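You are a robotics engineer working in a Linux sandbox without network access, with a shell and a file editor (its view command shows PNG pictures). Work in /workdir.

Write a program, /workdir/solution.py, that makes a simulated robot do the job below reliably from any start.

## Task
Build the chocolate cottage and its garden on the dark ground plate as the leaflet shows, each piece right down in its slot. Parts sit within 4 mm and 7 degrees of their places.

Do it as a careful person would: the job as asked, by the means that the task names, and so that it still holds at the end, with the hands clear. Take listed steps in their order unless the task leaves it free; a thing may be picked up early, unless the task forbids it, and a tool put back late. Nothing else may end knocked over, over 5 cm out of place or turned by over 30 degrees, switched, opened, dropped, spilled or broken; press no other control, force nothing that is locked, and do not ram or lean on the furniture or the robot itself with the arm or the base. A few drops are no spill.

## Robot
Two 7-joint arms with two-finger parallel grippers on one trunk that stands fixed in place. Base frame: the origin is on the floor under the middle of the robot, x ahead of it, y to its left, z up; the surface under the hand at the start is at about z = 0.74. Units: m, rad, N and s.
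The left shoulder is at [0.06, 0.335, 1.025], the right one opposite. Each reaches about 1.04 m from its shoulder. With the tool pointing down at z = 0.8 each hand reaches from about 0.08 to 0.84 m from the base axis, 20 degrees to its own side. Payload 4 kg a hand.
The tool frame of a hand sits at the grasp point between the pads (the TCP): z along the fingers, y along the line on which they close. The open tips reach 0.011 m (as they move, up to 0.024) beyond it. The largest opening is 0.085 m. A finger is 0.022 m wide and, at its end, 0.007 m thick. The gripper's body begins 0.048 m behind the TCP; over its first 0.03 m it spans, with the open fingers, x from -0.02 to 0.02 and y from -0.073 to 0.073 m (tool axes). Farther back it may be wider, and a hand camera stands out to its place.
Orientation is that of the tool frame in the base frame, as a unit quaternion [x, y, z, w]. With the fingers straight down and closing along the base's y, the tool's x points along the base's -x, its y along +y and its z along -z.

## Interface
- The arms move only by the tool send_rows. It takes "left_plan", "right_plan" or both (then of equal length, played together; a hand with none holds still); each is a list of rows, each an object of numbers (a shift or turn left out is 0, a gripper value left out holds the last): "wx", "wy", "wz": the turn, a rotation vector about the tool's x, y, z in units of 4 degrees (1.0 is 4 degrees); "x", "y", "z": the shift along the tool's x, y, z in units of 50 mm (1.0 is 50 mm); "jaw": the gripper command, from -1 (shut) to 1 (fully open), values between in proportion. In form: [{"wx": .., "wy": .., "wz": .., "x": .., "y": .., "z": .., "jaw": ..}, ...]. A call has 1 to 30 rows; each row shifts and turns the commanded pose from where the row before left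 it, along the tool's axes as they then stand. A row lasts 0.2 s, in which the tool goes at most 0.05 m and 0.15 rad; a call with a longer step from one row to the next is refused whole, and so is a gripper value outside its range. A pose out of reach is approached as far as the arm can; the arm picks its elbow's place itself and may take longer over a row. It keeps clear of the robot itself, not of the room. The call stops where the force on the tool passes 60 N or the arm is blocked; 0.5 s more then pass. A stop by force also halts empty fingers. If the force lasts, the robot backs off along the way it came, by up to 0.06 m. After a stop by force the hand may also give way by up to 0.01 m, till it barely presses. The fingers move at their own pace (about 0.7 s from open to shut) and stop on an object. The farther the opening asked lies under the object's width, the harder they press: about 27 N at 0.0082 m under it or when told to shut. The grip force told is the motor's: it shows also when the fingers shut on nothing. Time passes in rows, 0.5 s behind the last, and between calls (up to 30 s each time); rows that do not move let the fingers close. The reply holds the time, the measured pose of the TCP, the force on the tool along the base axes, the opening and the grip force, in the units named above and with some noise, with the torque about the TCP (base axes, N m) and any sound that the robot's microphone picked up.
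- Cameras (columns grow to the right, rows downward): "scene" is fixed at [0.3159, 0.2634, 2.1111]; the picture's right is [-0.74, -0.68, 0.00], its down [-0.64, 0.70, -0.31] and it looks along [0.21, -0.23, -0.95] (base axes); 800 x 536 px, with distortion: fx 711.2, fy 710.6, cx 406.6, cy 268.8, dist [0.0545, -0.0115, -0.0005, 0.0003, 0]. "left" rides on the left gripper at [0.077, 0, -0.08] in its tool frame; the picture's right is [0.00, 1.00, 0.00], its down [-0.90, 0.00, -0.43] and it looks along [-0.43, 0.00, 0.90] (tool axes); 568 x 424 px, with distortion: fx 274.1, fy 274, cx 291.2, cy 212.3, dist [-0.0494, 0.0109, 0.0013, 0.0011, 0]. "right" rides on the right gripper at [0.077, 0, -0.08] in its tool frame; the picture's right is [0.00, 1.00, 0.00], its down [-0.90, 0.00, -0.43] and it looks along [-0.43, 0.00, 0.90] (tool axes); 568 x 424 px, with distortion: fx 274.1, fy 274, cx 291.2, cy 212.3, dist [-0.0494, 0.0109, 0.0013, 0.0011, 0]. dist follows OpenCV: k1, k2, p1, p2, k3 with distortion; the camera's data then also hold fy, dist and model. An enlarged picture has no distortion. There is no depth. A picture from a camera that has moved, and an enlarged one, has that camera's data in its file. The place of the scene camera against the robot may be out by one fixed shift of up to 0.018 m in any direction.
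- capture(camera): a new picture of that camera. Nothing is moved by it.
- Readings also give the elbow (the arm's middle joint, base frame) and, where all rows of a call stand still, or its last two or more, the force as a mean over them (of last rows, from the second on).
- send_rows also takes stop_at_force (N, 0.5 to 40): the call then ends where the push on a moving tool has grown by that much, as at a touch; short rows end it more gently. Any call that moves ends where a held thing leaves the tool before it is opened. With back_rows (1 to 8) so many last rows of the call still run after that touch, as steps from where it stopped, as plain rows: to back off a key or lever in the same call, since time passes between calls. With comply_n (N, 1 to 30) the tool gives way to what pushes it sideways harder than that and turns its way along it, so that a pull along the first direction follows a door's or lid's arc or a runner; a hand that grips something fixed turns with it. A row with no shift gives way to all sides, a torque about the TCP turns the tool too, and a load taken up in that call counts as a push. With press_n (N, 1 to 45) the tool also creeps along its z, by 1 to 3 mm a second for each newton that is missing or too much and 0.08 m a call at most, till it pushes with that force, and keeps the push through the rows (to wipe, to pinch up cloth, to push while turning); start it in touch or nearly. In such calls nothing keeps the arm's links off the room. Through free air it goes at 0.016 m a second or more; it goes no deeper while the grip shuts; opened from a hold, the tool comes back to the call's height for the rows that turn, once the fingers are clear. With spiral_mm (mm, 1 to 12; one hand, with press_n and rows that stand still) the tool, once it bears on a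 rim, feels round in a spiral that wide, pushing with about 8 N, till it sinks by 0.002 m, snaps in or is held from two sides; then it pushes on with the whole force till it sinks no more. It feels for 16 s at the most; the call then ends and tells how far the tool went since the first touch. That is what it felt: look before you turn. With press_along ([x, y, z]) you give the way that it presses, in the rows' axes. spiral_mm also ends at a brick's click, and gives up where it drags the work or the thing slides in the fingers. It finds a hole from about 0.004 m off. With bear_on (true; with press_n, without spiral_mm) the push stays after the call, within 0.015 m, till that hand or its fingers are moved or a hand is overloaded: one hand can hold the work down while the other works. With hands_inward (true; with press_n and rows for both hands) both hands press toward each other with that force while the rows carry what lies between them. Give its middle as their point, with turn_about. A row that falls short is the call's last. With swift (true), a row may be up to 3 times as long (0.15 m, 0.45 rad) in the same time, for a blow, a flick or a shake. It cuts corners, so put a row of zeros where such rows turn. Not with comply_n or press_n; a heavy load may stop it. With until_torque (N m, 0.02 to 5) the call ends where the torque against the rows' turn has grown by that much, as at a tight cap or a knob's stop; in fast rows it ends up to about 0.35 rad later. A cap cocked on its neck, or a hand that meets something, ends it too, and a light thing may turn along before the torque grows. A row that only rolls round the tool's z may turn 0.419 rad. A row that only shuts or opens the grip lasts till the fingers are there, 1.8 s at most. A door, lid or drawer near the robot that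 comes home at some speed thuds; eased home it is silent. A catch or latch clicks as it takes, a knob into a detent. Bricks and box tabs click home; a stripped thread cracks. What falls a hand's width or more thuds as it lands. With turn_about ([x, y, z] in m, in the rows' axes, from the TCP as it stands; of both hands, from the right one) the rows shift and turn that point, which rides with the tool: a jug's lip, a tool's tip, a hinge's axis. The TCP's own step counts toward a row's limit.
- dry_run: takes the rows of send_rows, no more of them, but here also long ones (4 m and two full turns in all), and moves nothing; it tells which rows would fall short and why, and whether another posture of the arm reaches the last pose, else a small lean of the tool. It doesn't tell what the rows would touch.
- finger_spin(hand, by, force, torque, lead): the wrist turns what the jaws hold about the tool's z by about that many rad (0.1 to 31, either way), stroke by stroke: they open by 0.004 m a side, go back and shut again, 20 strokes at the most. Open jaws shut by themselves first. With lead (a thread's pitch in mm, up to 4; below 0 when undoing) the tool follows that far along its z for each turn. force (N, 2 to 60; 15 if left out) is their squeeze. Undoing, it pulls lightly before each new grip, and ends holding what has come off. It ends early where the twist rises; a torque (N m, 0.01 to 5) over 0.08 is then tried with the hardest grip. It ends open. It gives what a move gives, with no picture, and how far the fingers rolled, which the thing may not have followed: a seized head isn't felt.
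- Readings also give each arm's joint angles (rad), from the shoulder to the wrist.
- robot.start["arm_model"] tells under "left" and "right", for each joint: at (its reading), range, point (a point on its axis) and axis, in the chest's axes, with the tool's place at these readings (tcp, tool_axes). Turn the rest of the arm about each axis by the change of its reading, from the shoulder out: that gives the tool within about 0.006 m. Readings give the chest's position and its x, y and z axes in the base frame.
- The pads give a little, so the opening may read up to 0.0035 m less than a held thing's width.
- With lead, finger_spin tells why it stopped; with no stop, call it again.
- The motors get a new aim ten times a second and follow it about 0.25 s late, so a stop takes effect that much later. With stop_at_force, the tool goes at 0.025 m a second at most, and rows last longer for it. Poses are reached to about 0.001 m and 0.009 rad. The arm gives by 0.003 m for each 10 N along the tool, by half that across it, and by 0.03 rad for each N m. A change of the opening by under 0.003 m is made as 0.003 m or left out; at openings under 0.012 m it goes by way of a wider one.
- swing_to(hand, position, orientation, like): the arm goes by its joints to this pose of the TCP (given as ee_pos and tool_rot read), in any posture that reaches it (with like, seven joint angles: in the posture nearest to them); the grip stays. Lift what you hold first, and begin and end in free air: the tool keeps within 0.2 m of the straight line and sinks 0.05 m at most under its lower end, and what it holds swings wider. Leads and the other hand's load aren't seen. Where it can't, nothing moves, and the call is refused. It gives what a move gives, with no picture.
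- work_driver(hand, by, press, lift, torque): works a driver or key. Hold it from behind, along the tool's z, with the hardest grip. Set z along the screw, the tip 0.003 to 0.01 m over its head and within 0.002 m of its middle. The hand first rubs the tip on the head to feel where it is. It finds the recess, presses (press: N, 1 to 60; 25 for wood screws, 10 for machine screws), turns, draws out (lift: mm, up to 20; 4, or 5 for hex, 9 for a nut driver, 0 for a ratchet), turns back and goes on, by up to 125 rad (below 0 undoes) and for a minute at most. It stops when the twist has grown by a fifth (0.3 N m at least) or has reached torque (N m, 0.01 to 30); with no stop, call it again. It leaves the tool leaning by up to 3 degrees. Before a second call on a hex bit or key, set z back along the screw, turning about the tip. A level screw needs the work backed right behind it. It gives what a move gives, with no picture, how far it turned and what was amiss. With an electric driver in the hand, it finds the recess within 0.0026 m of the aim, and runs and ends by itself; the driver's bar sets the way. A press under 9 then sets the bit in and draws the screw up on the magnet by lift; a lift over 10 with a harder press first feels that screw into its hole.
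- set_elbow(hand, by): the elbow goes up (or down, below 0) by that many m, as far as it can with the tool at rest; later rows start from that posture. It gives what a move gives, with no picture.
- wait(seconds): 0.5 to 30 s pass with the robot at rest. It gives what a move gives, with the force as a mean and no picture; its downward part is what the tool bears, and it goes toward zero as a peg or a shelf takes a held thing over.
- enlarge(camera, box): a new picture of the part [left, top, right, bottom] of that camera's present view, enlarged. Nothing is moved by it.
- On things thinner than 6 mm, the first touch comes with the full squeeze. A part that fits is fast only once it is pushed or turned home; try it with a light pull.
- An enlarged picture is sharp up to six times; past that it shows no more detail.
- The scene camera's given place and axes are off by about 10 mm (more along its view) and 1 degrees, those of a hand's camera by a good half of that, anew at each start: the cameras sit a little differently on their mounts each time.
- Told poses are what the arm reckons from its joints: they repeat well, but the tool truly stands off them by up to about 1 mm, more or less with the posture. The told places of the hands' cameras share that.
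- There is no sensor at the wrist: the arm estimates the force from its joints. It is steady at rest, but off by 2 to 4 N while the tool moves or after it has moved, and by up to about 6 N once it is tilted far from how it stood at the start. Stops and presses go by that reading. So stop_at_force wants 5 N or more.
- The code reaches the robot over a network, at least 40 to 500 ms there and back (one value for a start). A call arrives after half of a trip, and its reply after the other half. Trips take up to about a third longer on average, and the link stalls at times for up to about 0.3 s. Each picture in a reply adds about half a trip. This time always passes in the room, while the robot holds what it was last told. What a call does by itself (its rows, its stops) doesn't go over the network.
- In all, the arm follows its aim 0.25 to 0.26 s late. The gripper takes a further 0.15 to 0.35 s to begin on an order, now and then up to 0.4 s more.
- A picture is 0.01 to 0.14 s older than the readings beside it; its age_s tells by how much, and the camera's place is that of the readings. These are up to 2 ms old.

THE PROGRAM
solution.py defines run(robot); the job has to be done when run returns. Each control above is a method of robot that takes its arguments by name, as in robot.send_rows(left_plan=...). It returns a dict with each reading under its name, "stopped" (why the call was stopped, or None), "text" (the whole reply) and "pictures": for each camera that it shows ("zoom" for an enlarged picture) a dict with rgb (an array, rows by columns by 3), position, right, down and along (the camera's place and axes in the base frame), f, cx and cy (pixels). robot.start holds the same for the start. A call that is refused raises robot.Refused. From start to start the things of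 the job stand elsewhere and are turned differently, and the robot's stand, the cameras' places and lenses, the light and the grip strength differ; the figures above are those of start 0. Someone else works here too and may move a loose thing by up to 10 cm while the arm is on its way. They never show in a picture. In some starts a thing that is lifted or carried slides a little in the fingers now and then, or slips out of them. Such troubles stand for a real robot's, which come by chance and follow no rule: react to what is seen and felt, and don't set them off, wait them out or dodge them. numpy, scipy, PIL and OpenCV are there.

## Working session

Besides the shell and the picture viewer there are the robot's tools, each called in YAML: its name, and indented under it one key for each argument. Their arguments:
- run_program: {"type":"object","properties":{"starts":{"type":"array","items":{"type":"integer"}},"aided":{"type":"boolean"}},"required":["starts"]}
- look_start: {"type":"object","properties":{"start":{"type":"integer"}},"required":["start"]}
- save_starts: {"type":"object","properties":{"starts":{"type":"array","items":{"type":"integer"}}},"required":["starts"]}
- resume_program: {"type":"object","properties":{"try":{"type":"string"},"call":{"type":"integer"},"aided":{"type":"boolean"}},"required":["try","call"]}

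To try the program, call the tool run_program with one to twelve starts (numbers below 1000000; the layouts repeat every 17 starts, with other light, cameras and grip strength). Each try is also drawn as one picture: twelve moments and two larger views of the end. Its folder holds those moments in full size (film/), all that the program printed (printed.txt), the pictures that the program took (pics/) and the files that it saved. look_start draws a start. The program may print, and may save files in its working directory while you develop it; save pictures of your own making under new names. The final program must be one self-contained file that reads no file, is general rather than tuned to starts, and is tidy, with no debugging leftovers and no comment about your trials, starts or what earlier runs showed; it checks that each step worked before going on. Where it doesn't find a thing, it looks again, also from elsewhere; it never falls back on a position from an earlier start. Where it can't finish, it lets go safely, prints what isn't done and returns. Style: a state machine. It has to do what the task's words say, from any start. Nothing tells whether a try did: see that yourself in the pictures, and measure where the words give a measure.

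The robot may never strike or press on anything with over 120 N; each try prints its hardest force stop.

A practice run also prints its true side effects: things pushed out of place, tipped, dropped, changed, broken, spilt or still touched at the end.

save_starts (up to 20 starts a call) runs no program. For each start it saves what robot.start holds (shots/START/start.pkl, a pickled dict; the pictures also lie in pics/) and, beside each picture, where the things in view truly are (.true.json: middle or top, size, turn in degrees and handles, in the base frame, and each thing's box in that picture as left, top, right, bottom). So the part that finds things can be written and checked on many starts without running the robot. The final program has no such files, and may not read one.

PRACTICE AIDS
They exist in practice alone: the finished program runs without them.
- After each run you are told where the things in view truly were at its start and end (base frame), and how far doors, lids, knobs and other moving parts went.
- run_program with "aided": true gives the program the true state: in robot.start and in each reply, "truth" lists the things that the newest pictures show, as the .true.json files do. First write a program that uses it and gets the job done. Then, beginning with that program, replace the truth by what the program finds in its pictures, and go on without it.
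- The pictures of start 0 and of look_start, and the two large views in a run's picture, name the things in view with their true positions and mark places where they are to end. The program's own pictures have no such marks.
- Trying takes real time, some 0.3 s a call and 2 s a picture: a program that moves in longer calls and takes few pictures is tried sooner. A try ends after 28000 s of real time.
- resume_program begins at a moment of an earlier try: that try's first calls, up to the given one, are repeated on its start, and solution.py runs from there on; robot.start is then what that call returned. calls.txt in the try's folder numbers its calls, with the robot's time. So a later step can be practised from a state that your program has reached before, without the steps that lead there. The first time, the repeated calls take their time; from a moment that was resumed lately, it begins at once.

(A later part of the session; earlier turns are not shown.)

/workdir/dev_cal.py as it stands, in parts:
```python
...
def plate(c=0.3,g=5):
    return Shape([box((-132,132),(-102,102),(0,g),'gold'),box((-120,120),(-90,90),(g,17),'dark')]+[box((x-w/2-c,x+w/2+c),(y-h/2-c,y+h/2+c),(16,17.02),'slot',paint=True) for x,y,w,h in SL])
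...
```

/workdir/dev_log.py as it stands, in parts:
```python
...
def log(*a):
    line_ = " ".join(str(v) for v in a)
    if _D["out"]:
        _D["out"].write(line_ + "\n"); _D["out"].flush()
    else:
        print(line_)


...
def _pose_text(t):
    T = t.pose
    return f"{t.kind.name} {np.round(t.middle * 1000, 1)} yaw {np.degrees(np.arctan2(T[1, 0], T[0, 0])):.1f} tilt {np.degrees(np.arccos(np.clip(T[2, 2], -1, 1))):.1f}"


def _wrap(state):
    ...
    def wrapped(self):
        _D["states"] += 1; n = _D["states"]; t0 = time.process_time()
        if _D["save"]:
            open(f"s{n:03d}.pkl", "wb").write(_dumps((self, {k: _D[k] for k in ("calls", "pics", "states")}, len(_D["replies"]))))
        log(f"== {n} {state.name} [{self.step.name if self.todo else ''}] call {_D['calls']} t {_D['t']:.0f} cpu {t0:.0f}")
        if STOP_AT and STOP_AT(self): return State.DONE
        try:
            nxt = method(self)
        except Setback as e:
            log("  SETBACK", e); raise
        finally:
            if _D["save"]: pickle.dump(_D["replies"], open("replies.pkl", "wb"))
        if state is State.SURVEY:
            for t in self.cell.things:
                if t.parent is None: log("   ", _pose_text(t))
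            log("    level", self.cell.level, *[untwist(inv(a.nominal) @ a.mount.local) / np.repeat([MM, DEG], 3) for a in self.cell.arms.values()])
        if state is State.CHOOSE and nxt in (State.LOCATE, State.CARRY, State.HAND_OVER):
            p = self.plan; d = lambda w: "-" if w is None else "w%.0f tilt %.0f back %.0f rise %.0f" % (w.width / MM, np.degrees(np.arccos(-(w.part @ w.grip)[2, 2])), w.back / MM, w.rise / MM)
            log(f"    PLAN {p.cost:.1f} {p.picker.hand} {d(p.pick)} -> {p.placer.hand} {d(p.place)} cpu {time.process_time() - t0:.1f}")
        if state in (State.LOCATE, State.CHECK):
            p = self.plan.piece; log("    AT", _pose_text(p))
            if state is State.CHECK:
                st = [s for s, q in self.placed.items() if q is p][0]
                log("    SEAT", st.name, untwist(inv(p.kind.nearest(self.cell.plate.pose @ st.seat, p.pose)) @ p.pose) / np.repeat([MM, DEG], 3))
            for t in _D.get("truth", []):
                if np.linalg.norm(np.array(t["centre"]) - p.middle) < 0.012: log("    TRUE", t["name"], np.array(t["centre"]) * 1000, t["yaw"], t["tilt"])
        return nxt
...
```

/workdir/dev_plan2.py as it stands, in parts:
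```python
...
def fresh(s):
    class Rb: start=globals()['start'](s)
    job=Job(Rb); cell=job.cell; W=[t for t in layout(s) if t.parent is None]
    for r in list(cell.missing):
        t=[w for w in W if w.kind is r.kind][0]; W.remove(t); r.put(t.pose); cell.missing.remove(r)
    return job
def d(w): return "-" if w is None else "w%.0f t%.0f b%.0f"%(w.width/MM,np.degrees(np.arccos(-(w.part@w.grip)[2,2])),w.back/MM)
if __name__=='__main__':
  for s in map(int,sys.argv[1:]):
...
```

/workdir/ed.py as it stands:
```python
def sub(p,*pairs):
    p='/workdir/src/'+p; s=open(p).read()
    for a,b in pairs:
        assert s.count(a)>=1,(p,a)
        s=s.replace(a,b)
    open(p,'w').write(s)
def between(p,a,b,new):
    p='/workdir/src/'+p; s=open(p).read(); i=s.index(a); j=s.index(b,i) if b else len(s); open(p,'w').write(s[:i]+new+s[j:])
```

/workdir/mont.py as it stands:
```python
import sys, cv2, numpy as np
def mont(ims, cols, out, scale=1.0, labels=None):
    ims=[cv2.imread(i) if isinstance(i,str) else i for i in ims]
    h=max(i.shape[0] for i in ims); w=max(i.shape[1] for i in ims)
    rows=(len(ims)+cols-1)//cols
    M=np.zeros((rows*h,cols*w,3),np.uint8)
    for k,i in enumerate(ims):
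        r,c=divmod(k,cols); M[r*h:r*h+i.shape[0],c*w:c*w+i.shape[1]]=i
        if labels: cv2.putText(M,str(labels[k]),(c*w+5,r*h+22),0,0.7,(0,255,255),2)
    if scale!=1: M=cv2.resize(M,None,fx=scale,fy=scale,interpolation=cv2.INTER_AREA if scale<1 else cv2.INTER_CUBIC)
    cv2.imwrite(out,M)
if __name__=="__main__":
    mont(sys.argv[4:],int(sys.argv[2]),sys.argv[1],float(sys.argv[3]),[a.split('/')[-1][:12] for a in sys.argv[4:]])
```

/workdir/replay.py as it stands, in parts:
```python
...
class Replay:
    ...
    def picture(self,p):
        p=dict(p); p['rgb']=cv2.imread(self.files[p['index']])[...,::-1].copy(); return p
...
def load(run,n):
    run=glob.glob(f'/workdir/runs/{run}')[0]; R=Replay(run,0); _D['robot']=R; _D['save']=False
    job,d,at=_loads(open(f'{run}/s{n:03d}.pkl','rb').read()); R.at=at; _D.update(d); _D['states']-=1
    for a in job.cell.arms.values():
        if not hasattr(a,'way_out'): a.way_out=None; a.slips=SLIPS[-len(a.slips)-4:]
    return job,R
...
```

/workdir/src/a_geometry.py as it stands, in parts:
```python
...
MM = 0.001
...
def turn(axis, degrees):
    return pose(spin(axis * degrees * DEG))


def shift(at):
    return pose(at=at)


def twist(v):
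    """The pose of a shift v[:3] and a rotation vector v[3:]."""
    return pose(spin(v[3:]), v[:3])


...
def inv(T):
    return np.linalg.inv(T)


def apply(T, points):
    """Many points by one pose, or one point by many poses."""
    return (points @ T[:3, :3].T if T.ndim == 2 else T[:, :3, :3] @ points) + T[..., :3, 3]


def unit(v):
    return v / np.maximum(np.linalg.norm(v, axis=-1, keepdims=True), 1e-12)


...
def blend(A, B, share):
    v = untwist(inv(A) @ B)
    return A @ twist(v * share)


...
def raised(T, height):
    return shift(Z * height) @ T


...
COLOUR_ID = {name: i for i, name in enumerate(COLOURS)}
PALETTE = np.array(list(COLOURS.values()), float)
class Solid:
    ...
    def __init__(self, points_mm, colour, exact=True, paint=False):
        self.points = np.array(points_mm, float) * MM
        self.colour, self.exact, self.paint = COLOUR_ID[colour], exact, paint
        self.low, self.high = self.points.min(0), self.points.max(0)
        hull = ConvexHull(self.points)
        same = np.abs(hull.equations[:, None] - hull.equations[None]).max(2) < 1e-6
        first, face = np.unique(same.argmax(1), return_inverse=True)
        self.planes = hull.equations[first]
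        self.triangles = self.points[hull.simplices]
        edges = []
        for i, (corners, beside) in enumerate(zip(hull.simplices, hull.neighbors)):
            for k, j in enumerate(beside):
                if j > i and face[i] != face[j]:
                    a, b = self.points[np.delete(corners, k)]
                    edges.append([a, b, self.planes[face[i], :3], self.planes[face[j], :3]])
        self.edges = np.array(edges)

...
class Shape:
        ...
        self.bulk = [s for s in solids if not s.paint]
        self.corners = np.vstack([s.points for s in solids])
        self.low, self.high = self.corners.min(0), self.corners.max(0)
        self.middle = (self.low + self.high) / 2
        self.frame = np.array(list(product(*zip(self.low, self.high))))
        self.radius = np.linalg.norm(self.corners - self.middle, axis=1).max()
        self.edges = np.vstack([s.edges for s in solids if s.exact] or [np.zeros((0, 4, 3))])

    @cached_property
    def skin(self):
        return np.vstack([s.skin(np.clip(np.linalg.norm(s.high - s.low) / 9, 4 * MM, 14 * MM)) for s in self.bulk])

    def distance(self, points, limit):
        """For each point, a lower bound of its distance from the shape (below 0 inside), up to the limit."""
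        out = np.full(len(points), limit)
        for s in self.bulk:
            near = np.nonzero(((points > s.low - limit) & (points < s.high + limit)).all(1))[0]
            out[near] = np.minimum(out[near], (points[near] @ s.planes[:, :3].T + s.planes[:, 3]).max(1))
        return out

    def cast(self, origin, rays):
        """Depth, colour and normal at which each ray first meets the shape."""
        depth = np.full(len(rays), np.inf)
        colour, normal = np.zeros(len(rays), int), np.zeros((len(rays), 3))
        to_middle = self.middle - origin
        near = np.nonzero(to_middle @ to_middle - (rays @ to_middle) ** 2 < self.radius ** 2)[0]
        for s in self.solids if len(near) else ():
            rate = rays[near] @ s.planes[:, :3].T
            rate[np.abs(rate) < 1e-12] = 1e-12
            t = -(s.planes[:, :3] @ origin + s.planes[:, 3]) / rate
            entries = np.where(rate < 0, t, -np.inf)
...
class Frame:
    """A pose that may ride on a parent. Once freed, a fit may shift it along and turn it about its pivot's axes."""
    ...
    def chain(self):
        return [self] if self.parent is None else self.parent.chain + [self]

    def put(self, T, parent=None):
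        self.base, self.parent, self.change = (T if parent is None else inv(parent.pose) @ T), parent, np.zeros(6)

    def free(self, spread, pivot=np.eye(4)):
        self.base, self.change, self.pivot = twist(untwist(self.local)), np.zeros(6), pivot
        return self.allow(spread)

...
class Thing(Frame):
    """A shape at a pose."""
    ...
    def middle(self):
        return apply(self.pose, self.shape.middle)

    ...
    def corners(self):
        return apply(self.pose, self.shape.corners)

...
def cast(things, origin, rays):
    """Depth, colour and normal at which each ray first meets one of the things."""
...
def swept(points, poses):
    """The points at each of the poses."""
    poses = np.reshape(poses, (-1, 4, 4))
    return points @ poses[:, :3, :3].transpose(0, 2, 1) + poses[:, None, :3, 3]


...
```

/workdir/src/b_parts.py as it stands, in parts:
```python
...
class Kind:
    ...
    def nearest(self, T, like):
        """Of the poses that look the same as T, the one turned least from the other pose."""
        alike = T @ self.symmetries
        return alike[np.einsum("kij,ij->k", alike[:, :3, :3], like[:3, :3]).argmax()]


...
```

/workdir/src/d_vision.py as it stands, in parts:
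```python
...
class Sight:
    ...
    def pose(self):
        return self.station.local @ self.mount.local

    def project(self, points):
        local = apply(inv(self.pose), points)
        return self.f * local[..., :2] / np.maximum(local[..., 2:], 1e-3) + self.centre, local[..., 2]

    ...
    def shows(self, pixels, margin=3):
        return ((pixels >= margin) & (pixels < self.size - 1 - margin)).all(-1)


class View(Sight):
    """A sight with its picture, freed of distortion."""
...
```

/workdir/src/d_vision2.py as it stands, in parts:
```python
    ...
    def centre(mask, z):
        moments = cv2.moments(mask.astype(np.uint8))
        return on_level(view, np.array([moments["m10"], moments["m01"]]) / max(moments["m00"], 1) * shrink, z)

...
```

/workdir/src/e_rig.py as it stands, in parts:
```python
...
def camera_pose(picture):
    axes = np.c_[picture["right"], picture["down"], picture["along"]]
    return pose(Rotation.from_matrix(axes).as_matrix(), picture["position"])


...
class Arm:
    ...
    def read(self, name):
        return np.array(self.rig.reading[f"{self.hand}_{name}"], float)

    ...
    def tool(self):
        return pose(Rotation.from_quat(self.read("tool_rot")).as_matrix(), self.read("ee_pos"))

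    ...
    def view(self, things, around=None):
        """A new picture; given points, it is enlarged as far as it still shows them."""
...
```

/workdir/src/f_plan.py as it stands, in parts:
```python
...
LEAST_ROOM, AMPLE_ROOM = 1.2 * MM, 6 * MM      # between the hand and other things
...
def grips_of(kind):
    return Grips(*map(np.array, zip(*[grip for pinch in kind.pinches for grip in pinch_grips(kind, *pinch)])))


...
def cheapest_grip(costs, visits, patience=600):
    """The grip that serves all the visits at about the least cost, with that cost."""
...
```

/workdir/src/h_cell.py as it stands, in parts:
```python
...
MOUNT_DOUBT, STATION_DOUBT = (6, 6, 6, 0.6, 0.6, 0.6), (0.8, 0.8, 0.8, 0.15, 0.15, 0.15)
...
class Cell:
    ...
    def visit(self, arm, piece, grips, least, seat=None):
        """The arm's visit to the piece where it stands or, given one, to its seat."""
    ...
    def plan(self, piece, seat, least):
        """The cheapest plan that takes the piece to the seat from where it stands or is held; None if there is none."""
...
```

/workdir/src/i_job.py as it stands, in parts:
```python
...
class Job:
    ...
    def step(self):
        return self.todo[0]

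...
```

View /workdir/v/m.png

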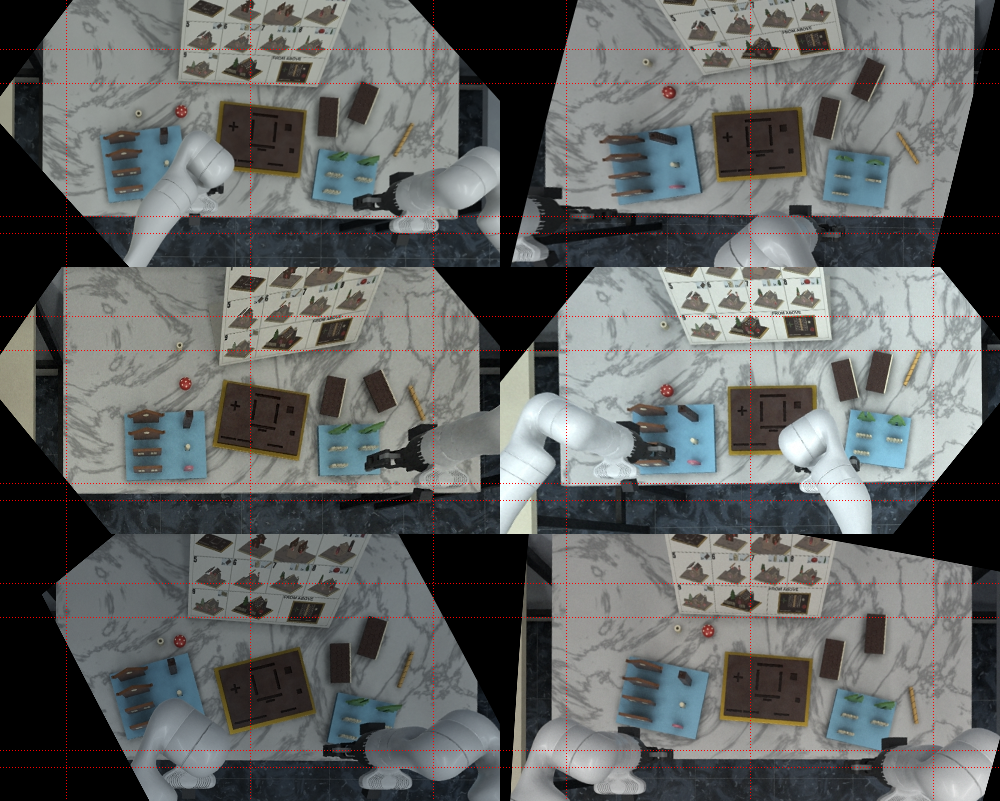

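```bash
cd /workdir
cat > dev_drop.py <<'E'
"""dev_drop.py seed count: simulates drops of my own models along straight carries; saves cases (layout, step, pose)"""
import sys,pickle,os
A=sys.argv[1:]; sys.argv=['x']
exec(open('/workdir/dev_plan2.py').read().split("if __name__=='__main__':")[0])
import mujoco
def state_at(s,k):
    job=fresh(s); cell=job.cell
    for st in job.steps[:k]:
        piece=min([x for x in cell.things if x.kind is st.kind and x not in job.placed.values()],key=lambda x:x.middle[0])
        piece.put(cell.plate.pose@st.seat,cell.plate); job.placed[st]=piece
    piece=min([x for x in cell.things if x.kind is job.step.kind and x not in job.placed.values()],key=lambda x:x.middle[0])
    return job,piece
def simulate(cell,piece,T,v,w):
    assets=[];geoms=[]
    def mesh(P):
        n=f'm{len(assets)}'; assets.append(f'<mesh name="{n}" vertex="{" ".join("%.5f"%x for x in P.ravel())}"/>'); return n
    for t in cell.things:
        if t is not piece and np.linalg.norm(t.middle-T[:3,3])<0.45:
            geoms+=[f'<geom type="mesh" mesh="{mesh(apply(t.pose,s.points))}"/>' for s in t.shape.bulk]
    own=''.join(f'<geom type="mesh" mesh="{mesh(s.points)}" density="1200"/>' for s in piece.shape.bulk)
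    ex=cell.plate.middle[0]-0.22; q=Rotation.from_matrix(T[:3,:3]).as_quat()[[3,0,1,2]]
    xml=f'''<mujoco><option timestep="0.001" cone="elliptic"><flag multiccd="enable"/></option><default><geom condim="6" friction="0.6 0.002 0.0002" solref="0.005 1"/></default><asset>{"".join(assets)}</asset><worldbody>
    <geom type="box" size="0.4 0.6 0.02" pos="{ex+0.4} 0 0.72"/><geom type="box" size="0.01 0.2 0.2" pos="{cell.plate.middle[0]+0.19} 0 0.9"/>{"".join(geoms)}
    <body pos="{" ".join(map(str,T[:3,3]))}" quat="{" ".join(map(str,q))}"><freejoint/>{own}</body></worldbody></mujoco>'''
    m=mujoco.MjModel.from_xml_string(xml); d=mujoco.MjData(m); d.qvel[:3]=v; d.qvel[3:]=w
    mujoco.mj_step(m,d,2500)
    return pose(Rotation.from_quat(d.qpos[[4,5,6,3]]).as_matrix(),d.qpos[:3].copy())
if __name__=='__main__':
    rng=np.random.default_rng(int(A[0])); cases=[]
    for n in range(int(A[1])):
        s,k=int(rng.integers(17)),n%17; job,piece=state_at(s,k); cell=job.cell; seat=piece.kind.nearest(job.seat,piece.pose)
        def rise(part,root,least):
            around=[t for t in cell.things if t is not piece and np.linalg.norm(t.middle-part[:3,3])<0.14]+[root]
            return max(least,max(t.corners[:,2].max() for t in around)+0.02-apply(part,piece.shape.corners)[:,2].min())
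        a,b=raised(piece.pose,rise(piece.pose,piece.chain[0],0.07)),raised(seat,rise(seat,cell.plate,0.04))
        if rng.random()<0.4: where='lift'; T=blend(raised(piece.pose,0.03),a,rng.random()); v=Z*0.1
        else:
            where='way'; T=blend(a,b,rng.random()); T=raised(T,max(0,0.88-apply(T,piece.shape.corners)[:,2].min())); v=unit(b[:3,3]-a[:3,3])*0.12
        T=T@shift(piece.shape.middle)@twist(np.r_[0,0,0,rng.normal(0,0.1,3)])@shift(-piece.shape.middle)
        E=simulate(cell,piece,T,v+rng.normal(0,0.02,3),rng.normal(0,1.5,3)); cases.append((s,k,where,T,E))
        m0,m1=apply(T,piece.shape.middle),apply(E,piece.shape.middle)
        print(s,job.step.name,where,'from',m0*1000,'moved %.0f'%(np.linalg.norm((m1-m0)[:2])*1000),'z %.0f'%(m1[2]*1000-740),'tilt %.0f'%np.degrees(np.arccos(E[2,2])),flush=True)
    pickle.dump(cases,open(f'/tmp/drops{A[0]}.pkl','wb'))
E
time python3 dev_drop.py 1 170 > /tmp/drops1.txt; head -34 /tmp/drops1.txt; grep -c ' z -' /tmp/drops1.txt; grep ' z -' /tmp/drops1.txt
```

```text
8 back gable way from [684.52 245.64 928.15] moved 44 z 44 tilt 81
8 front gable lift from [722.99 296.87 901.78] moved 52 z 16 tilt 90
1 right wall way from [689.1   52.38 911.5 ] moved 15 z 49 tilt 0
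16 left wall lift from [655.62 326.18 827.7 ] moved 29 z 16 tilt 90
16 chimney lift from [758.34 220.95 863.92] moved 71 z 19 tilt 102
12 door way from [610.83 158.46 906.  ] moved 18 z 26 tilt 0
15 right roof way from [ 731.68 -113.1   896.26] moved 9 z 84 tilt 29
2 left roof way from [ 853.11 -295.36  895.87] moved 20 z 9 tilt 0
8 chimney top lift from [930.   247.5  795.96] moved 3 z 9 tilt 0
0 wafer roll lift from [ 726.   -507.    797.25] moved 2 z 5 tilt 90
2 toadstool stalk way from [663.19 -33.83 896.5 ] moved 85 z 7 tilt 90
6 lower tree half lift from [ 643.   -312.    846.09] moved 50 z 11 tilt 100
6 toadstool hat lift from [935.   157.5  799.14] moved 2 z 10 tilt 0
8 upper tree half way from [ 664.46 -264.6   930.5 ] moved 67 z 3 tilt 90
10 middle fence lift from [ 568.75 -305.81  808.32] moved 23 z 15 tilt 90
8 left fence lift from [ 598.03 -299.74  812.24] moved 5 z 30 tilt 0
3 right fence way from [ 659.19 -163.76  898.5 ] moved 43 z 20 tilt 90
14 back gable way from [720.58 160.39 928.15] moved 85 z 12 tilt 92
15 front gable way from [691.96  17.43 928.15] moved 22 z 65 tilt 0
16 right wall way from [621.88 261.97 911.5 ] moved 30 z 37 tilt 90
4 left wall way from [690.46 111.02 911.5 ] moved 51 z 15 tilt 75
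16 chimney lift from [758.34 220.95 833.6 ] moved 82 z 16 tilt 98
6 door lift from [563.11 201.27 816.59] moved 33 z 15 tilt 90
1 right roof lift from [ 830.01 -280.15  784.04] moved 1 z 9 tilt 0
16 left roof way from [ 761.47 -112.07  907.67] moved 65 z 17 tilt 170
1 chimney top way from [778.35  59.75 889.11] moved 66 z 9 tilt 90
5 wafer roll way from [687.62 -63.17 891.19] moved 14 z 110 tilt 90
7 toadstool stalk way from [631.52 -18.44 896.5 ] moved 163 z 7 tilt 90
1 lower tree half lift from [ 677.   -336.    824.77] moved 42 z 39 tilt 56
0 toadstool hat way from [792.05 141.76 889.6 ] moved 23 z 9 tilt 0
15 upper tree half way from [ 710.29 -174.78  930.5 ] moved 17 z 67 tilt 9
4 middle fence way from [626.64 -17.06 898.5 ] moved 34 z 20 tilt 90
2 left fence way from [ 605.66 -206.46  898.5 ] moved 28 z 3 tilt 90
6 right fence way from [ 615.01 -299.26  898.5 ] moved 99 z 3 tilt 90
0
real	0m13.306s
user	0m12.116s
sys	0m0.677s
```

```bash
cd /workdir; cat > dev_drop2.py <<'E'
"""dev_drop2.py seed part parts: plans for the simulated drops"""
import sys; B=sys.argv[1:]
exec(open('/workdir/dev_drop.py').read().split("if __name__=='__main__':\n    rng")[0])
cases=pickle.load(open(f'/tmp/drops{B[0]}.pkl','rb'))
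only=list(map(int,B[3:]))
for n,(s,k,where,T,E) in enumerate(cases):
    if n%int(B[2])!=int(B[1]) or only and n not in only: continue
    job,piece=state_at(s,k); cell=job.cell; piece.put(E); t=time.process_time(); p=None
    for least in (LEAST_ROOM,0):
        p=p or cell.plan(piece,job.seat,least)
        if p: break
    any_=[h for h,a in cell.arms.items() if p is None and cheapest_grip(grips_of(piece.kind).costs,[cell.visit(a,piece,grips_of(piece.kind),0)])[1] is not None]
    print(n,s,job.step.name,piece.middle*1000-(0,0,740),'tilt %.0f'%np.degrees(np.arccos(E[2,2])),f"{p.cost:.1f} {p.picker.hand[0]} {d(p.pick)} {p.placer.hand[0]} {d(p.place)} least {least/MM}" if p else f'NONE {any_}','cpu %.0f'%(time.process_time()-t),flush=True)
E
export OMP_NUM_THREADS=1 OPENBLAS_NUM_THREADS=1; (nohup python3 dev_drop2.py 1 0 1 > /tmp/plan1.txt 2>&1 &) ; cat > /tmp/t15.py <<'E'
import sys; sys.argv=['x']
exec(open('/workdir/replay.py').read().split("if __name__")[0])
job,R=load('016_start8',106)
ims=[]
for c,r in R.replies[R.at:R.at+60]:
    if c in('capture','enlarge'):
        p=R.picture(list(r['pictures'].values())[0]); ims.append(p['rgb'][...,::-1])
mont(ims[:4],2,'/workdir/v/m.png')
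E
python3 /tmp/t15.py
```

```text
(no output)
```

View /workdir/v/m.png

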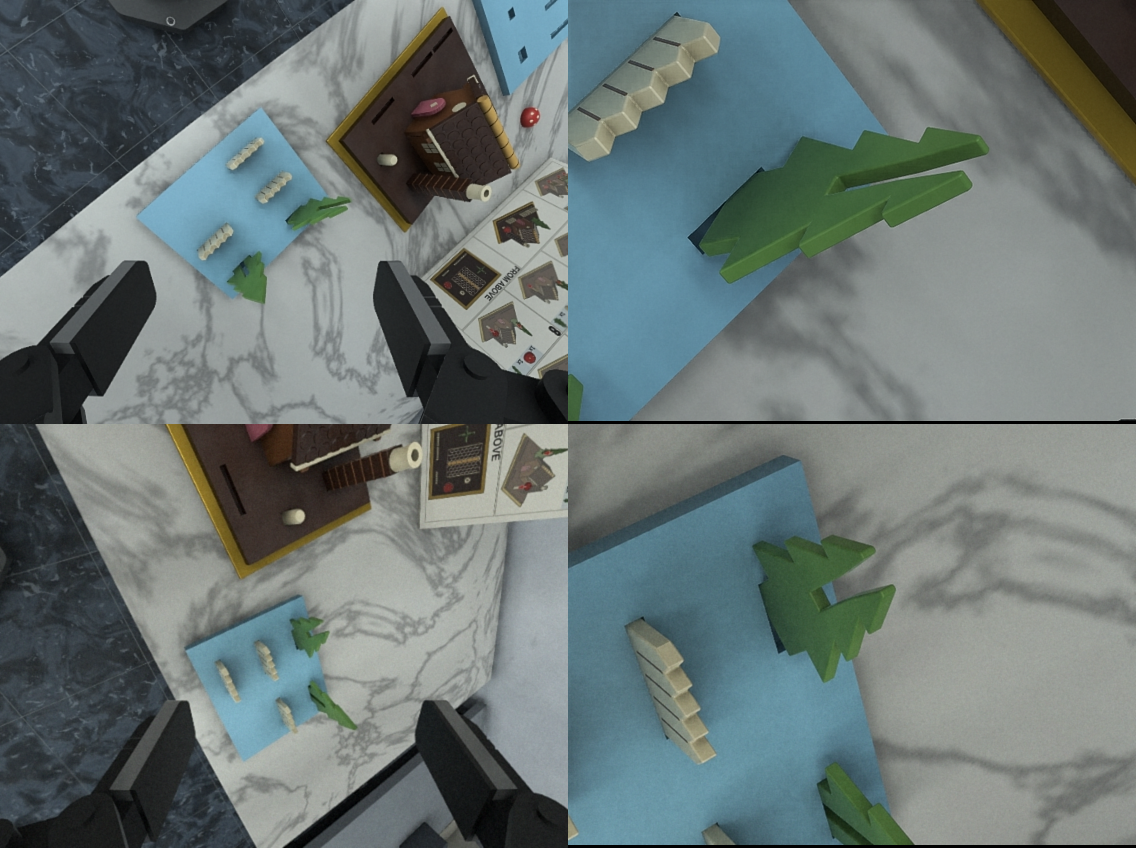

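```bash
sleep 420; cat /tmp/plan1.txt | cut -c1-150
```

```text
0 8 back gable [645.01 225.34  44.04] tilt 81 7.3 r w76 t35 b0 l w8 t45 b0 least 1.2 cpu 17
1 8 front gable [673.82 280.31  16.  ] tilt 90 4.2 l w76 t0 b0 r w8 t30 b0 least 1.2 cpu 2
2 1 right wall [694.75  38.78  48.5 ] tilt 0 1.1 r w8 t15 b0 r w8 t15 b0 least 1.2 cpu 5
3 16 left wall [683.74 331.07  16.04] tilt 90 NONE ['left'] cpu 15
4 16 chimney [768.04 150.6   18.68] tilt 102 3.5 l w20 t34 b0 r w20 t15 b0 least 1.2 cpu 3
5 12 door [609.93 140.13  26.  ] tilt 0 1.8 l w26 t15 b0 l w26 t15 b0 least 1.2 cpu 3
6 15 right roof [ 725.37 -106.04   83.56] tilt 29 1.6 r w57 t29 b35 r w57 t40 b35 least 1.2 cpu 3
7 2 left roof [ 843.56 -277.44    8.75] tilt 0 8.3 r w57 t45 b0 l w57 t42 b35 least 1.2 cpu 2
8 8 chimney top [926.98 246.17   8.98] tilt 0 1.8 l w17 t45 b0 l w17 t45 b0 least 1.2 cpu 2
9 0 wafer roll [ 724.37 -508.23    5.45] tilt 90 4.1 r w11 t17 b0 r w11 t15 b0 least 1.2 cpu 8
10 2 toadstool stalk [579.89 -48.12   6.64] tilt 90 4.7 l w14 t7 b0 r w14 t30 b0 least 1.2 cpu 10
11 6 lower tree half [ 693.12 -314.18   10.88] tilt 100 4.4 r w28 t6 b0 l w6 t45 b0 least 1.2 cpu 4
12 6 toadstool hat [935.93 158.97   9.6 ] tilt 0 4.1 l w36 t45 b0 l w36 t45 b35 least 1.2 cpu 3
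13 8 upper tree half [ 730.17 -278.41    3.  ] tilt 90 6.3 r w28 t30 b0 l w6 t30 b0 least 1.2 cpu 2
14 10 middle fence [ 591.47 -304.08   15.  ] tilt 90 4.8 r w46 t0 b0 l w6 t30 b0 least 1.2 cpu 4
15 8 left fence [ 602.59 -299.94   30.5 ] tilt 0 0.8 r w6 t0 b0 r w6 t0 b0 least 1.2 cpu 3
16 3 right fence [ 696.48 -142.04   20.  ] tilt 90 6.9 r w46 t0 b0 l w46 t30 b0 least 1.2 cpu 2
17 14 back gable [795.23 119.16  12.44] tilt 92 NONE [] cpu 1
18 15 front gable [690.11  -4.19  65.15] tilt 0 0.6 r w8 t30 b0 r w8 t30 b0 least 1.2 cpu 1
19 16 right wall [606.18 236.14  37.48] tilt 90 3.6 l w63 t3 b0 r w8 t15 b0 least 1.2 cpu 9
20 4 left wall [723.08 149.99  15.15] tilt 75 10.2 l w63 t17 b0 r w8 t15 b0 least 0.0 cpu 2
21 16 chimney [840.07 219.34  16.1 ] tilt 98 2.9 l w20 t22 b0 r w20 t15 b0 least 1.2 cpu 2
22 6 door [595.63 194.03  15.  ] tilt 90 5.9 l w26 t0 b0 r w26 t15 b0 least 1.2 cpu 1
23 1 right roof [ 830.96 -279.92    8.75] tilt 0 1.5 r w57 t15 b0 r w57 t42 b35 least 1.2 cpu 1
24 16 left roof [ 821.68 -136.01   17.28] tilt 170 7.5 r w57 t41 b0 l w57 t42 b0 least 1.2 cpu 1
25 1 chimney top [844.13  53.28   8.92] tilt 90 7.7 l w17 t31 b0 r w17 t60 b0 least 1.2 cpu 1
26 5 wafer roll [688.42 -49.12 110.21] tilt 90 NONE [] cpu 1
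27 7 toadstool stalk [485.61  54.63   6.64] tilt 90 4.3 l w14 t7 b0 r w14 t45 b0 least 1.2 cpu 15
28 1 lower tree half [ 636.3  -344.24   39.41] tilt 56 3.9 l w6 t56 b35 l w6 t15 b0 least 1.2 cpu 6
29 0 toadstool hat [777.95 123.54   9.25] tilt 0 3.1 r w36 t45 b0 r w36 t45 b35 least 1.2 cpu 3
30 15 upper tree half [ 718.97 -160.47   67.26] tilt 9 NONE ['right'] cpu 2
31 4 middle fence [650.61   7.36  20.  ] tilt 90 5.8 r w46 t0 b0 l w6 t30 b0 least 1.2 cpu 3
32 2 left fence [ 582.46 -190.46    3.  ] tilt 90 5.9 r w46 t0 b0 l w6 t15 b0 least 1.2 cpu 4
33 6 right fence [ 546.8  -227.53    3.  ] tilt 90 5.2 r w46 t45 b0 r w46 t45 b0 least 1.2 cpu 4
34 1 back gable [645.13 249.02  44.23] tilt 128 5.0 r w8 t71 b35 l w8 t30 b0 least 1.2 cpu 12
35 13 front gable [810.55 161.07   4.  ] tilt 90 NONE [] cpu 0
36 11 right wall [621.24  93.38  16.27] tilt 73 4.1 l w63 t19 b0 r w8 t15 b0 least 1.2 cpu 2
37 0 left wall [684.87 128.97  32.59] tilt 2 1.1 l w8 t28 b0 l w8 t30 b0 least 1.2 cpu 1
38 13 chimney [657.   181.86  45.31] tilt 64 2.2 l w20 t4 b0 l w20 t60 b0 least 1.2 cpu 5
39 9 door [594.98 177.66  12.75] tilt 113 4.8 l w26 t8 b0 r w26 t15 b0 least 1.2 cpu 7
40 15 right roof [ 736.88 -123.29   99.59] tilt 60 NONE [] cpu 0
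41 12 left roof [ 818.44 -243.02    8.78] tilt 0 7.5 r w57 t45 b0 l w57 t42 b35 least 1.2 cpu 3
42 10 chimney top [1211.77   14.36    8.92] tilt 90 NONE [] cpu 1
43 5 wafer roll [ 733.23 -453.65    5.45] tilt 90 NONE [] cpu 0
44 2 toadstool stalk [608.   190.35  18.64] tilt 90 4.3 l w14 t8 b0 r w14 t45 b0 least 1.2 cpu 13
45 12 lower tree half [ 624.17 -107.86   33.82] tilt 98 3.9 r w6 t60 b35 l w6 t45 b0 least 1.2 cpu 2
46 11 toadstool hat [ 539.74 -240.73   19.7 ] tilt 47 1.5 r w36 t14 b0 r w36 t45 b0 least 1.2 cpu 10
47 16 upper tree half [ 733.38 -249.23    3.  ] tilt 90 5.9 r w28 t0 b0 l w6 t30 b0 least 1.2 cpu 3
48 5 middle fence [ 566.04 -265.62   30.5 ] tilt 0 1.3 r w46 t0 b0 r w46 t0 b0 least 1.2 cpu 3
49 2 left fence [642.39 119.78  10.88] tilt 102 4.2 l w46 t14 b0 r w6 t30 b0 least 1.2 cpu 4
50 14 right fence [ 641.74 -104.33   20.  ] tilt 90 6.7 r w46 t0 b0 l w46 t15 b0 least 1.2 cpu 4
51 15 back gable [689.23 307.78  52.13] tilt 38 2.2 l w76 t7 b35 l w76 t45 b35 least 1.2 cpu 2
52 1 front gable [649.77 312.2   16.  ] tilt 90 5.8 l w76 t15 b0 l w76 t75 b35 least 1.2 cpu 3
53 5 right wall [547.54 303.1   13.63] tilt 105 4.9 l w63 t15 b0 r w8 t15 b0 least 1.2 cpu 8
54 15 left wall [582.95 276.35  16.04] tilt 90 5.3 l w63 t0 b0 r w8 t15 b0 least 1.2 cpu 9
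55 14 chimney [756.25   0.66  71.53] tilt 31 1.6 r w20 t37 b35 r w20 t45 b0 least 1.2 cpu 8
56 4 door [585.18 194.11  15.01] tilt 90 6.3 l w26 t0 b0 r w26 t15 b0 least 1.2 cpu 1
57 4 right roof [730.01 -75.51 101.86] tilt 48 5.2 l w57 t53 b35 l w57 t48 b35 least 1.2 cpu 2
58 8 left roof [ 660.91 -217.07   17.64] tilt 175 7.5 r w57 t5 b0 l w57 t40 b0 least 1.2 cpu 1
59 9 chimney top [ 794.02 -198.65    8.92] tilt 90 3.8 r w17 t60 b0 r w17 t30 b0 least 1.2 cpu 3
60 15 wafer roll [ 704.88 -134.14   53.31] tilt 125 4.0 r w11 t55 b35 r w11 t15 b0 least 1.2 cpu 8
61 5 toadstool stalk [670.14  68.13  23.65] tilt 90 4.2 l w14 t8 b0 r w14 t30 b0 least 1.2 cpu 9
62 14 lower tree half [ 650.78 -149.63   32.89] tilt 97 NONE ['left', 'right'] cpu 16
63 11 toadstool hat [818.81 167.14   9.24] tilt 0 3.5 r w36 t45 b0 r w36 t45 b0 least 1.2 cpu 3
64 12 upper tree half [ 725.25 -401.7    10.58] tilt 99 5.3 r w28 t7 b0 l w6 t30 b0 least 1.2 cpu 2
65 13 middle fence [633.75 -97.05  20.  ] tilt 90 5.1 r w46 t0 b0 l w6 t30 b0 least 1.2 cpu 3
66 0 left fence [ 577.93 -370.83   15.  ] tilt 90 5.1 r w46 t0 b0 l w6 t30 b0 least 1.2 cpu 2
67 16 right fence [ 624.26 -352.25   15.  ] tilt 90 6.1 r w46 t0 b0 l w46 t15 b0 least 1.2 cpu 2
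68 2 back gable [621.31 308.2   50.29] tilt 42 2.5 l w76 t3 b0 l w76 t45 b35 least 1.2 cpu 1
69 13 front gable [772.16 205.34  14.41] tilt 94 5.6 l w76 t56 b0 r w8 t30 b0 least 1.2 cpu 2
70 10 right wall [565.62 282.58  43.5 ] tilt 0 1.4 l w8 t30 b0 l w8 t30 b0 least 1.2 cpu 3
71 12 left wall [701.3   33.21  21.02] tilt 90 6.4 r w63 t15 b0 l w8 t15 b0 least 1.2 cpu 4
72 9 chimney [827.26 240.4   19.24] tilt 99 2.8 l w20 t28 b35 r w20 t30 b0 least 1.2 cpu 4
73 0 door [580.76  93.22   3.01] tilt 90 5.8 r w26 t45 b0 r w26 t45 b0 least 1.2 cpu 4
74 9 right roof [ 755.53 -184.21   17.38] tilt 29 NONE ['right'] cpu 1
75 8 left roof [ 634.86 -183.65   25.25] tilt 180 6.2 r w57 t0 b0 l w57 t40 b0 least 1.2 cpu 3
76 14 chimney top [853.97  49.81   8.99] tilt 0 2.1 r w17 t45 b0 r w17 t45 b0 least 1.2 cpu 7
77 15 wafer roll [ 810.8  -464.83    5.45] tilt 90 NONE [] cpu 0
78 13 toadstool stalk [695.52  93.21   6.64] tilt 90 5.4 l w14 t31 b0 r w14 t45 b0 least 1.2 cpu 2
79 6 lower tree half [ 605.42 -316.4    38.33] tilt 60 3.0 r w6 t58 b35 r w6 t30 b0 least 1.2 cpu 4
80 16 toadstool hat [817.67 106.66   9.6 ] tilt 180 NONE ['left', 'right'] cpu 3
81 5 upper tree half [676.08  38.1   35.28] tilt 102 3.9 l w6 t77 b35 l w6 t30 b0 least 1.2 cpu 3
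82 6 middle fence [ 570.66 -329.43   15.  ] tilt 90 4.9 r w46 t0 b0 l w6 t30 b0 least 1.2 cpu 1
83 12 left fence [ 601.34 -174.44   25.7 ] tilt 125 2.6 r w6 t5 b0 l w6 t15 b0 least 1.2 cpu 6
84 2 right fence [ 653.02 -211.93    3.  ] tilt 90 6.6 r w46 t0 b0 l w46 t15 b0 least 1.2 cpu 1
85 5 back gable [659.02 319.81  48.74] tilt 44 2.0 l w76 t1 b0 l w76 t45 b35 least 1.2 cpu 3
86 10 front gable [782.35  60.48  15.72] tilt 86 5.0 l w76 t23 b0 r w8 t15 b0 least 1.2 cpu 1
87 3 right wall [567.46 285.82  41.58] tilt 27 NONE [] cpu 0
88 0 left wall [642.61 319.06  16.01] tilt 90 5.4 l w63 t0 b0 r w8 t15 b0 least 1.2 cpu 7
89 14 chimney [805.53   7.7   21.2 ] tilt 104 3.1 l w20 t32 b0 r w20 t15 b0 least 1.2 cpu 8
90 16 door [602.12 226.4   15.01] tilt 90 5.4 l w26 t60 b0 l w26 t30 b0 least 1.2 cpu 2
91 8 right roof [ 753.31 -288.78    8.8 ] tilt 0 1.1 r w57 t15 b0 r w57 t42 b35 least 1.2 cpu 1
92 2 left roof [720.87 -29.34  83.68] tilt 40 3.2 l w57 t40 b0 l w57 t40 b0 least 1.2 cpu 2
93 3 chimney top [770.89  61.12  25.92] tilt 90 7.5 l w17 t27 b0 r w17 t30 b0 least 0.0 cpu 1
94 7 wafer roll [ 821.06 -474.42    5.45] tilt 90 4.1 r w11 t17 b0 r w11 t15 b0 least 1.2 cpu 4
95 10 toadstool stalk [698.91 102.12   6.64] tilt 90 6.4 l w14 t17 b0 r w14 t30 b0 least 1.2 cpu 1
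96 2 lower tree half [ 602.99 -221.93    8.16] tilt 94 4.6 r w28 t23 b0 l w6 t30 b0 least 1.2 cpu 5
97 15 toadstool hat [ 705.41 -165.81   26.6 ] tilt 180 NONE ['left', 'right'] cpu 3
98 8 upper tree half [ 609.2  -394.47   41.45] tilt 57 4.5 r w6 t63 b35 r w6 t30 b0 least 1.2 cpu 18
99 15 middle fence [591.67 -89.44   6.4 ] tilt 100 5.8 r w46 t40 b0 r w46 t60 b0 least 1.2 cpu 8
100 5 left fence [591.1  -29.04  20.  ] tilt 90 5.9 r w46 t15 b0 l w6 t15 b0 least 1.2 cpu 2
101 8 right fence [ 577.63 -309.91   15.  ] tilt 90 5.9 r w46 t45 b0 r w46 t45 b0 least 1.2 cpu 3
102 3 back gable [792.3    6.2   21.03] tilt 90 NONE ['left'] cpu 7
103 1 front gable [755.61 326.06  20.31] tilt 85 6.8 l w76 t5 b35 l w76 t90 b35 least 1.2 cpu 3
104 5 right wall [539.81 311.15  12.7 ] tilt 103 NONE ['left', 'right'] cpu 35
105 5 left wall [588.52 297.51  16.04] tilt 90 5.2 l w63 t0 b0 r w8 t15 b0 least 1.2 cpu 9
106 5 chimney [768.69 133.37  15.13] tilt 97 2.7 l w20 t23 b0 r w20 t15 b0 least 1.2 cpu 2
107 11 door [583.6   40.47  16.55] tilt 119 6.3 l w26 t26 b0 r w26 t15 b0 least 1.2 cpu 4
108 2 right roof [ 743.12 -171.27   18.22] tilt 35 4.1 r w57 t35 b0 r w57 t40 b0 least 0.0 cpu 1
109 2 left roof [ 899.41 -365.47    8.75] tilt 0 7.1 r w57 t60 b0 l w57 t40 b0 least 1.2 cpu 2
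110 7 chimney top [ 667.12 -160.43   25.92] tilt 90 5.4 r w17 t7 b0 r w17 t90 b0 least 1.2 cpu 3
111 11 wafer roll [ 699.64 -116.95   22.45] tilt 90 NONE [] cpu 1
```

```bash
cd /workdir; cp -r src old/src_016
python3 - <<'E'
from ed import *
sub('a_geometry.py',("""    def distance(self, points, limit):
        \"\"\"For each point, a lower""","""    @cached_property
    def speckle(self):
        \"\"\"Points strewn evenly over the outer surface, with their normals and colours.\"\"\"
        rng, triangles = np.random.default_rng(0), np.vstack([s.triangles for s in self.solids])
        normals = np.vstack([s.normals for s in self.solids])
        colours = np.concatenate([[s.colour] * len(s.triangles) for s in self.solids])
        areas = np.linalg.norm(np.cross(triangles[:, 1] - triangles[:, 0], triangles[:, 2] - triangles[:, 0]), axis=1)
        chosen = rng.choice(len(areas), 1200, p=areas / areas.sum())
        points = np.einsum("kc,kcx->kx", rng.dirichlet(np.ones(3), len(chosen)), triangles[chosen])
        over = points + 0.01 * MM * normals[chosen]
        outer = np.all([(over @ s.planes[:, :3].T + s.planes[:, 3]).max(1) > 0 for s in self.solids], axis=0)
        return points[outer], normals[chosen][outer], colours[chosen][outer]

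    def distance(self, points, limit):
        \"\"\"For each point, a lower"""),
("        self.triangles = self.points[hull.simplices]\n","        self.triangles, self.normals = self.points[hull.simplices], hull.equations[:, :3]\n"))
E
cat > src/d_vision3.py <<'E'


# ---------------------------------------------------------------- finding a fallen piece, however it lies

STRANGE = 6.0       # the unlikeness above which a pixel is taken to show something else altogether


def tones(rgb):
    """Two hues and the brightness, on log scales."""
    rgb = np.log(np.concatenate([rgb, rgb.mean(-1, keepdims=True)], axis=-1) + 4)
    return np.stack([rgb[..., 0] - rgb[..., 1], rgb[..., 2] - rgb[..., 1], rgb[..., 3]], axis=-1)


def unlikeness(seen, colour):
    """How unlike a colour of the palette these tones are; shade counts for little."""
    known = tones(PALETTE[colour])
    off, tolerance = seen - known, 0.035 + 0.17 * np.hypot(*known[:2])
    light = np.where(off[..., 2] < 0, off[..., 2] / 0.5, off[..., 2] / 0.28)
    return (off[..., :2] ** 2).sum(-1) / tolerance ** 2 + light ** 2 + 2 * np.log(tolerance / 0.04)


class Evidence:
    """How much each pixel of a view speaks for a colour, against the one that the known things would show there."""

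    def __init__(self, view, colours):
        self.f, self.centre, self.to_camera = view.f / 2, (view.centre - 0.5) / 2, inv(view.pose)
        self.size = view.size // 2
        seen = tones(cv2.resize(view.rgb[:2 * self.size[1], :2 * self.size[0]], self.size, interpolation=cv2.INTER_AREA))
        rays = view.rays(np.indices(self.size[::-1])[::-1].reshape(2, -1).T * 2 + 0.5)
        depth, expected, _ = (v.reshape(seen.shape[:2] + v.shape[1:]) for v in cast(view.things, view.pose[:3, 3], rays))
        self.depth = (depth.ravel() * (rays @ view.pose[:3, 2])).astype(np.float32)
        plain = ~np.isin(expected, [COLOUR_ID["black"], COLOUR_ID["robot"]])
        seen = seen - np.median((seen - tones(PALETTE)[expected])[plain if plain.any() else ~plain], axis=0)
        usual = np.full(expected.shape, STRANGE)
        for colour in np.unique(expected):
            near = cv2.dilate((expected == colour).astype(np.uint8), np.ones((3, 3), np.uint8)) > 0
            usual[near] = np.minimum(usual[near], unlikeness(seen[near], colour))
        self.gains = np.zeros((len(PALETTE), usual.size), np.float32)
        for colour in colours:
            self.gains[colour] = np.tanh((usual - unlikeness(seen, colour)) / 4).ravel()

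    def at(self, local, colours):
        """The gain at points in the camera's frame, and whether the view shows them at all."""
        depth = np.maximum(local[..., 2], 0.01)
        u, v = (np.rint(self.f * local[..., k] / depth + self.centre[k]).astype(int) for k in (0, 1))
        inside = (u >= 0) & (u < self.size[0]) & (v >= 0) & (v < self.size[1])
        cells = np.where(inside, v * self.size[0] + u, 0)
        shown = inside & (depth < self.depth[cells] + 2 * MM)
        return self.gains[colours, cells] * shown, shown

    def score(self, poses, points, normals, colours):
        """For each pose of the speckle, the gain summed over the area that it would cover."""
        poses = (self.to_camera @ poses).astype(np.float32)
        local = swept(points.astype(np.float32), poses)
        facing = np.maximum(-(unit(poses[:, :3, 3])[:, None] @ poses[:, :3, :3])[:, 0] @ normals.T, 0)
        return (self.at(local, colours)[0] * facing).mean(1)


def jolted(poses, pivot, sizes, rng):
    """The poses, each shifted and turned about its pivot at random."""
    rots = Rotation.from_rotvec(rng.normal(0, sizes[1], (len(poses), 3))).as_matrix()
    out = poses.copy()
    out[:, :3, :3] = rots @ poses[:, :3, :3]
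    out[:, :3, 3] += apply(poses, pivot) - apply(out, pivot) + rng.normal(0, sizes[0], (len(poses), 3))
    return out


def likely_poses(views, kind, low, high):
    """Distinct poses in this box of space at which the kind explains the views' odd colours, the best first."""
    shape, rng = kind.shape, np.random.default_rng(0)
    points, normals, colours = shape.speckle
    evidence = [Evidence(view, np.unique(colours)) for view in views]

    def score(poses, count):
        sunk = np.clip((low[2] - swept(shape.corners[::3], poses)[..., 2].min(1)) / (20 * MM) - 0.1, 0, 1)
        return sum(e.score(poses, points[:count], normals[:count], colours[:count]) for e in evidence) / len(views) - 0.2 * sunk

    def improve(poses, sizes, count):
        for size in sizes:
            tries = np.concatenate([poses[:, None], jolted(np.repeat(poses, 23, axis=0), shape.middle, (
                size * shape.radius * 0.5, size), rng).reshape(-1, 23, 4, 4)], axis=1)
            scores = score(tries.reshape(-1, 4, 4), count).reshape(len(poses), -1)
            poses = tries[np.arange(len(poses)), scores.argmax(1)]
        kept, cloud = [], swept(points[:60], poses)
        for k in np.argsort(-scores.max(1)):
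            alike = swept(points[:60], poses[k] @ kind.symmetries)
            if all(np.linalg.norm(alike - cloud[j], axis=2).mean(1).min() > 0.15 * shape.radius for j in kept):
                kept.append(k)
        return poses[kept]

    spots = rng.uniform(low, high, (300000, 3))
    anchors = rng.integers(len(points), size=len(spots))
    gains, shown = np.sum([e.at(apply(e.to_camera, spots), colours[anchors]) for e in evidence], axis=0)
    chosen = np.repeat(np.argsort(-gains / (shown + 1.5))[:1500], 8)
    poses = np.tile(np.eye(4), (len(chosen), 1, 1))
    lying = Rotation.from_euler("xz", np.c_[rng.choice(kind.rests + (-90,), len(poses)), rng.uniform(0, 360, len(poses))], True)
    poses[:, :3, :3] = np.where(rng.random((len(poses), 1, 1)) < 0.4, lying.as_matrix(), Rotation.random(len(poses), rng).as_matrix())
    poses[:, :3, 3] = spots[chosen] - np.einsum("kij,kj->ki", poses[:, :3, :3], points[anchors[chosen]])
    poses = improve(poses[np.argsort(-score(poses, 80))[:80]], np.geomspace(0.3, 0.1, 8), 120)[:6]
    flips = [shift(shape.middle) @ turn(axis, degrees) @ shift(-shape.middle) for axis in (X, Y, Z) for degrees in (90, 180, 270)]
    poses = improve(np.array([T @ flip for T in poses for flip in [np.eye(4)] + flips]), np.geomspace(0.2, 0.06, 8), 200)[:12]
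    poses = improve(poses, np.geomspace(0.1, 0.015, 16), 500)
    return list(zip(score(poses, 500), poses))
E
cat > /tmp/t16.py <<'E'
import sys; A=sys.argv[1:]; sys.argv=['x']
exec(open('/workdir/replay.py').read().split("if __name__")[0])
job,R=load(A[0],int(A[1])); cell=job.cell; piece=cell.missing[0]; views=[]; zooms=[]
for c,r in R.replies[R.at:R.at+int(A[2])]:
    if isinstance(r,str): continue
    if c in('capture','enlarge'):
        p=R.picture(list(r['pictures'].values())[0]); T=camera_pose(p)
        arm=min(cell.arms.values(),key=lambda a:np.linalg.norm((a.tool@a.nominal)[:3,3]-T[:3,3]))
        v=View(p,Frame(T@inv(arm.nominal)),arm.mount,cell.things+[x for a in cell.arms.values() for x in a.body]); v.station.free(STATION_DOUBT,arm.mount.local)
        (views if c=='capture' else zooms).append(v)
    elif 'left_ee_pos' in r: cell.rig.reading=r
print(len(views),len(zooms),piece.kind.name,piece.middle)
c=piece.middle; views=[v for v in views if v.shows(v.project(np.r_[c[:2],0.76])[0],30)][:4]
ims=[]
for v in (views+zooms)[:6]:
    cs=np.unique(piece.shape.speckle[2]); e=Evidence(v,cs); g=e.gains[cs].max(0).reshape(e.size[::-1])
    ims+=[cv2.resize(v.rgb[...,::-1],e.size).astype(np.uint8),np.dstack([np.clip(-g,0,1),np.clip(g,0,1),0*g]).__mul__(255).astype(np.uint8)]
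mont(ims,4,'/workdir/v/m.png')
t=time.time(); L=likely_poses(views,piece.kind,np.r_[c[:2]-0.2,0.74],np.r_[c[:2]+0.2,0.86]); print(time.time()-t)
for s,T in L[:6]: print('%.3f'%s,_pose_text(Thing(piece.shape,T,kind=piece.kind)))
E
OMP_NUM_THREADS=1 python3 /tmp/t16.py 016_start8 106 60; tail -58 /tmp/plan1.txt | grep NONE
```

```text
22 11 lower tree half [ 0.65 -0.3   0.83]
2.1879687309265137
0.000 lower tree half [700.  -77.7 745.2] yaw -157.3 tilt 90.0
0.000 lower tree half [700.  -77.7 745.2] yaw -157.3 tilt 90.0
0.000 lower tree half [700.  -77.7 745.2] yaw 112.7 tilt 90.0
0.000 lower tree half [700.  -77.7 745.2] yaw -67.3 tilt 90.0
0.000 lower tree half [698.7 -64.8 763. ] yaw 162.7 tilt 113.2
0.000 lower tree half [ 451.4 -109.4  845.3] yaw 151.1 tilt 86.6
114 5 toadstool hat [646.17 -94.91  37.26] tilt 61 NONE [] cpu 2
121 6 right wall [599.7  240.33  28.37] tilt 71 NONE ['left', 'right'] cpu 24
128 9 wafer roll [ 712.57 -229.01    5.45] tilt 90 NONE [] cpu 0
130 9 lower tree half [658.06  17.59  20.  ] tilt 90 NONE [] cpu 0
131 10 toadstool hat [720.27 -13.46  26.25] tilt 0 NONE [] cpu 1
145 4 wafer roll [ 743.78 -316.27    5.45] tilt 90 NONE [] cpu 1
146 16 toadstool stalk [655.12 119.86   6.64] tilt 90 NONE [] cpu 2
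148 3 toadstool hat [768.49  19.69  26.25] tilt 0 NONE [] cpu 2
161 4 chimney top [838.61  38.34   8.92] tilt 90 NONE ['left'] cpu 2
162 1 wafer roll [755.54 -73.98  49.96] tilt 121 NONE [] cpu 1
```

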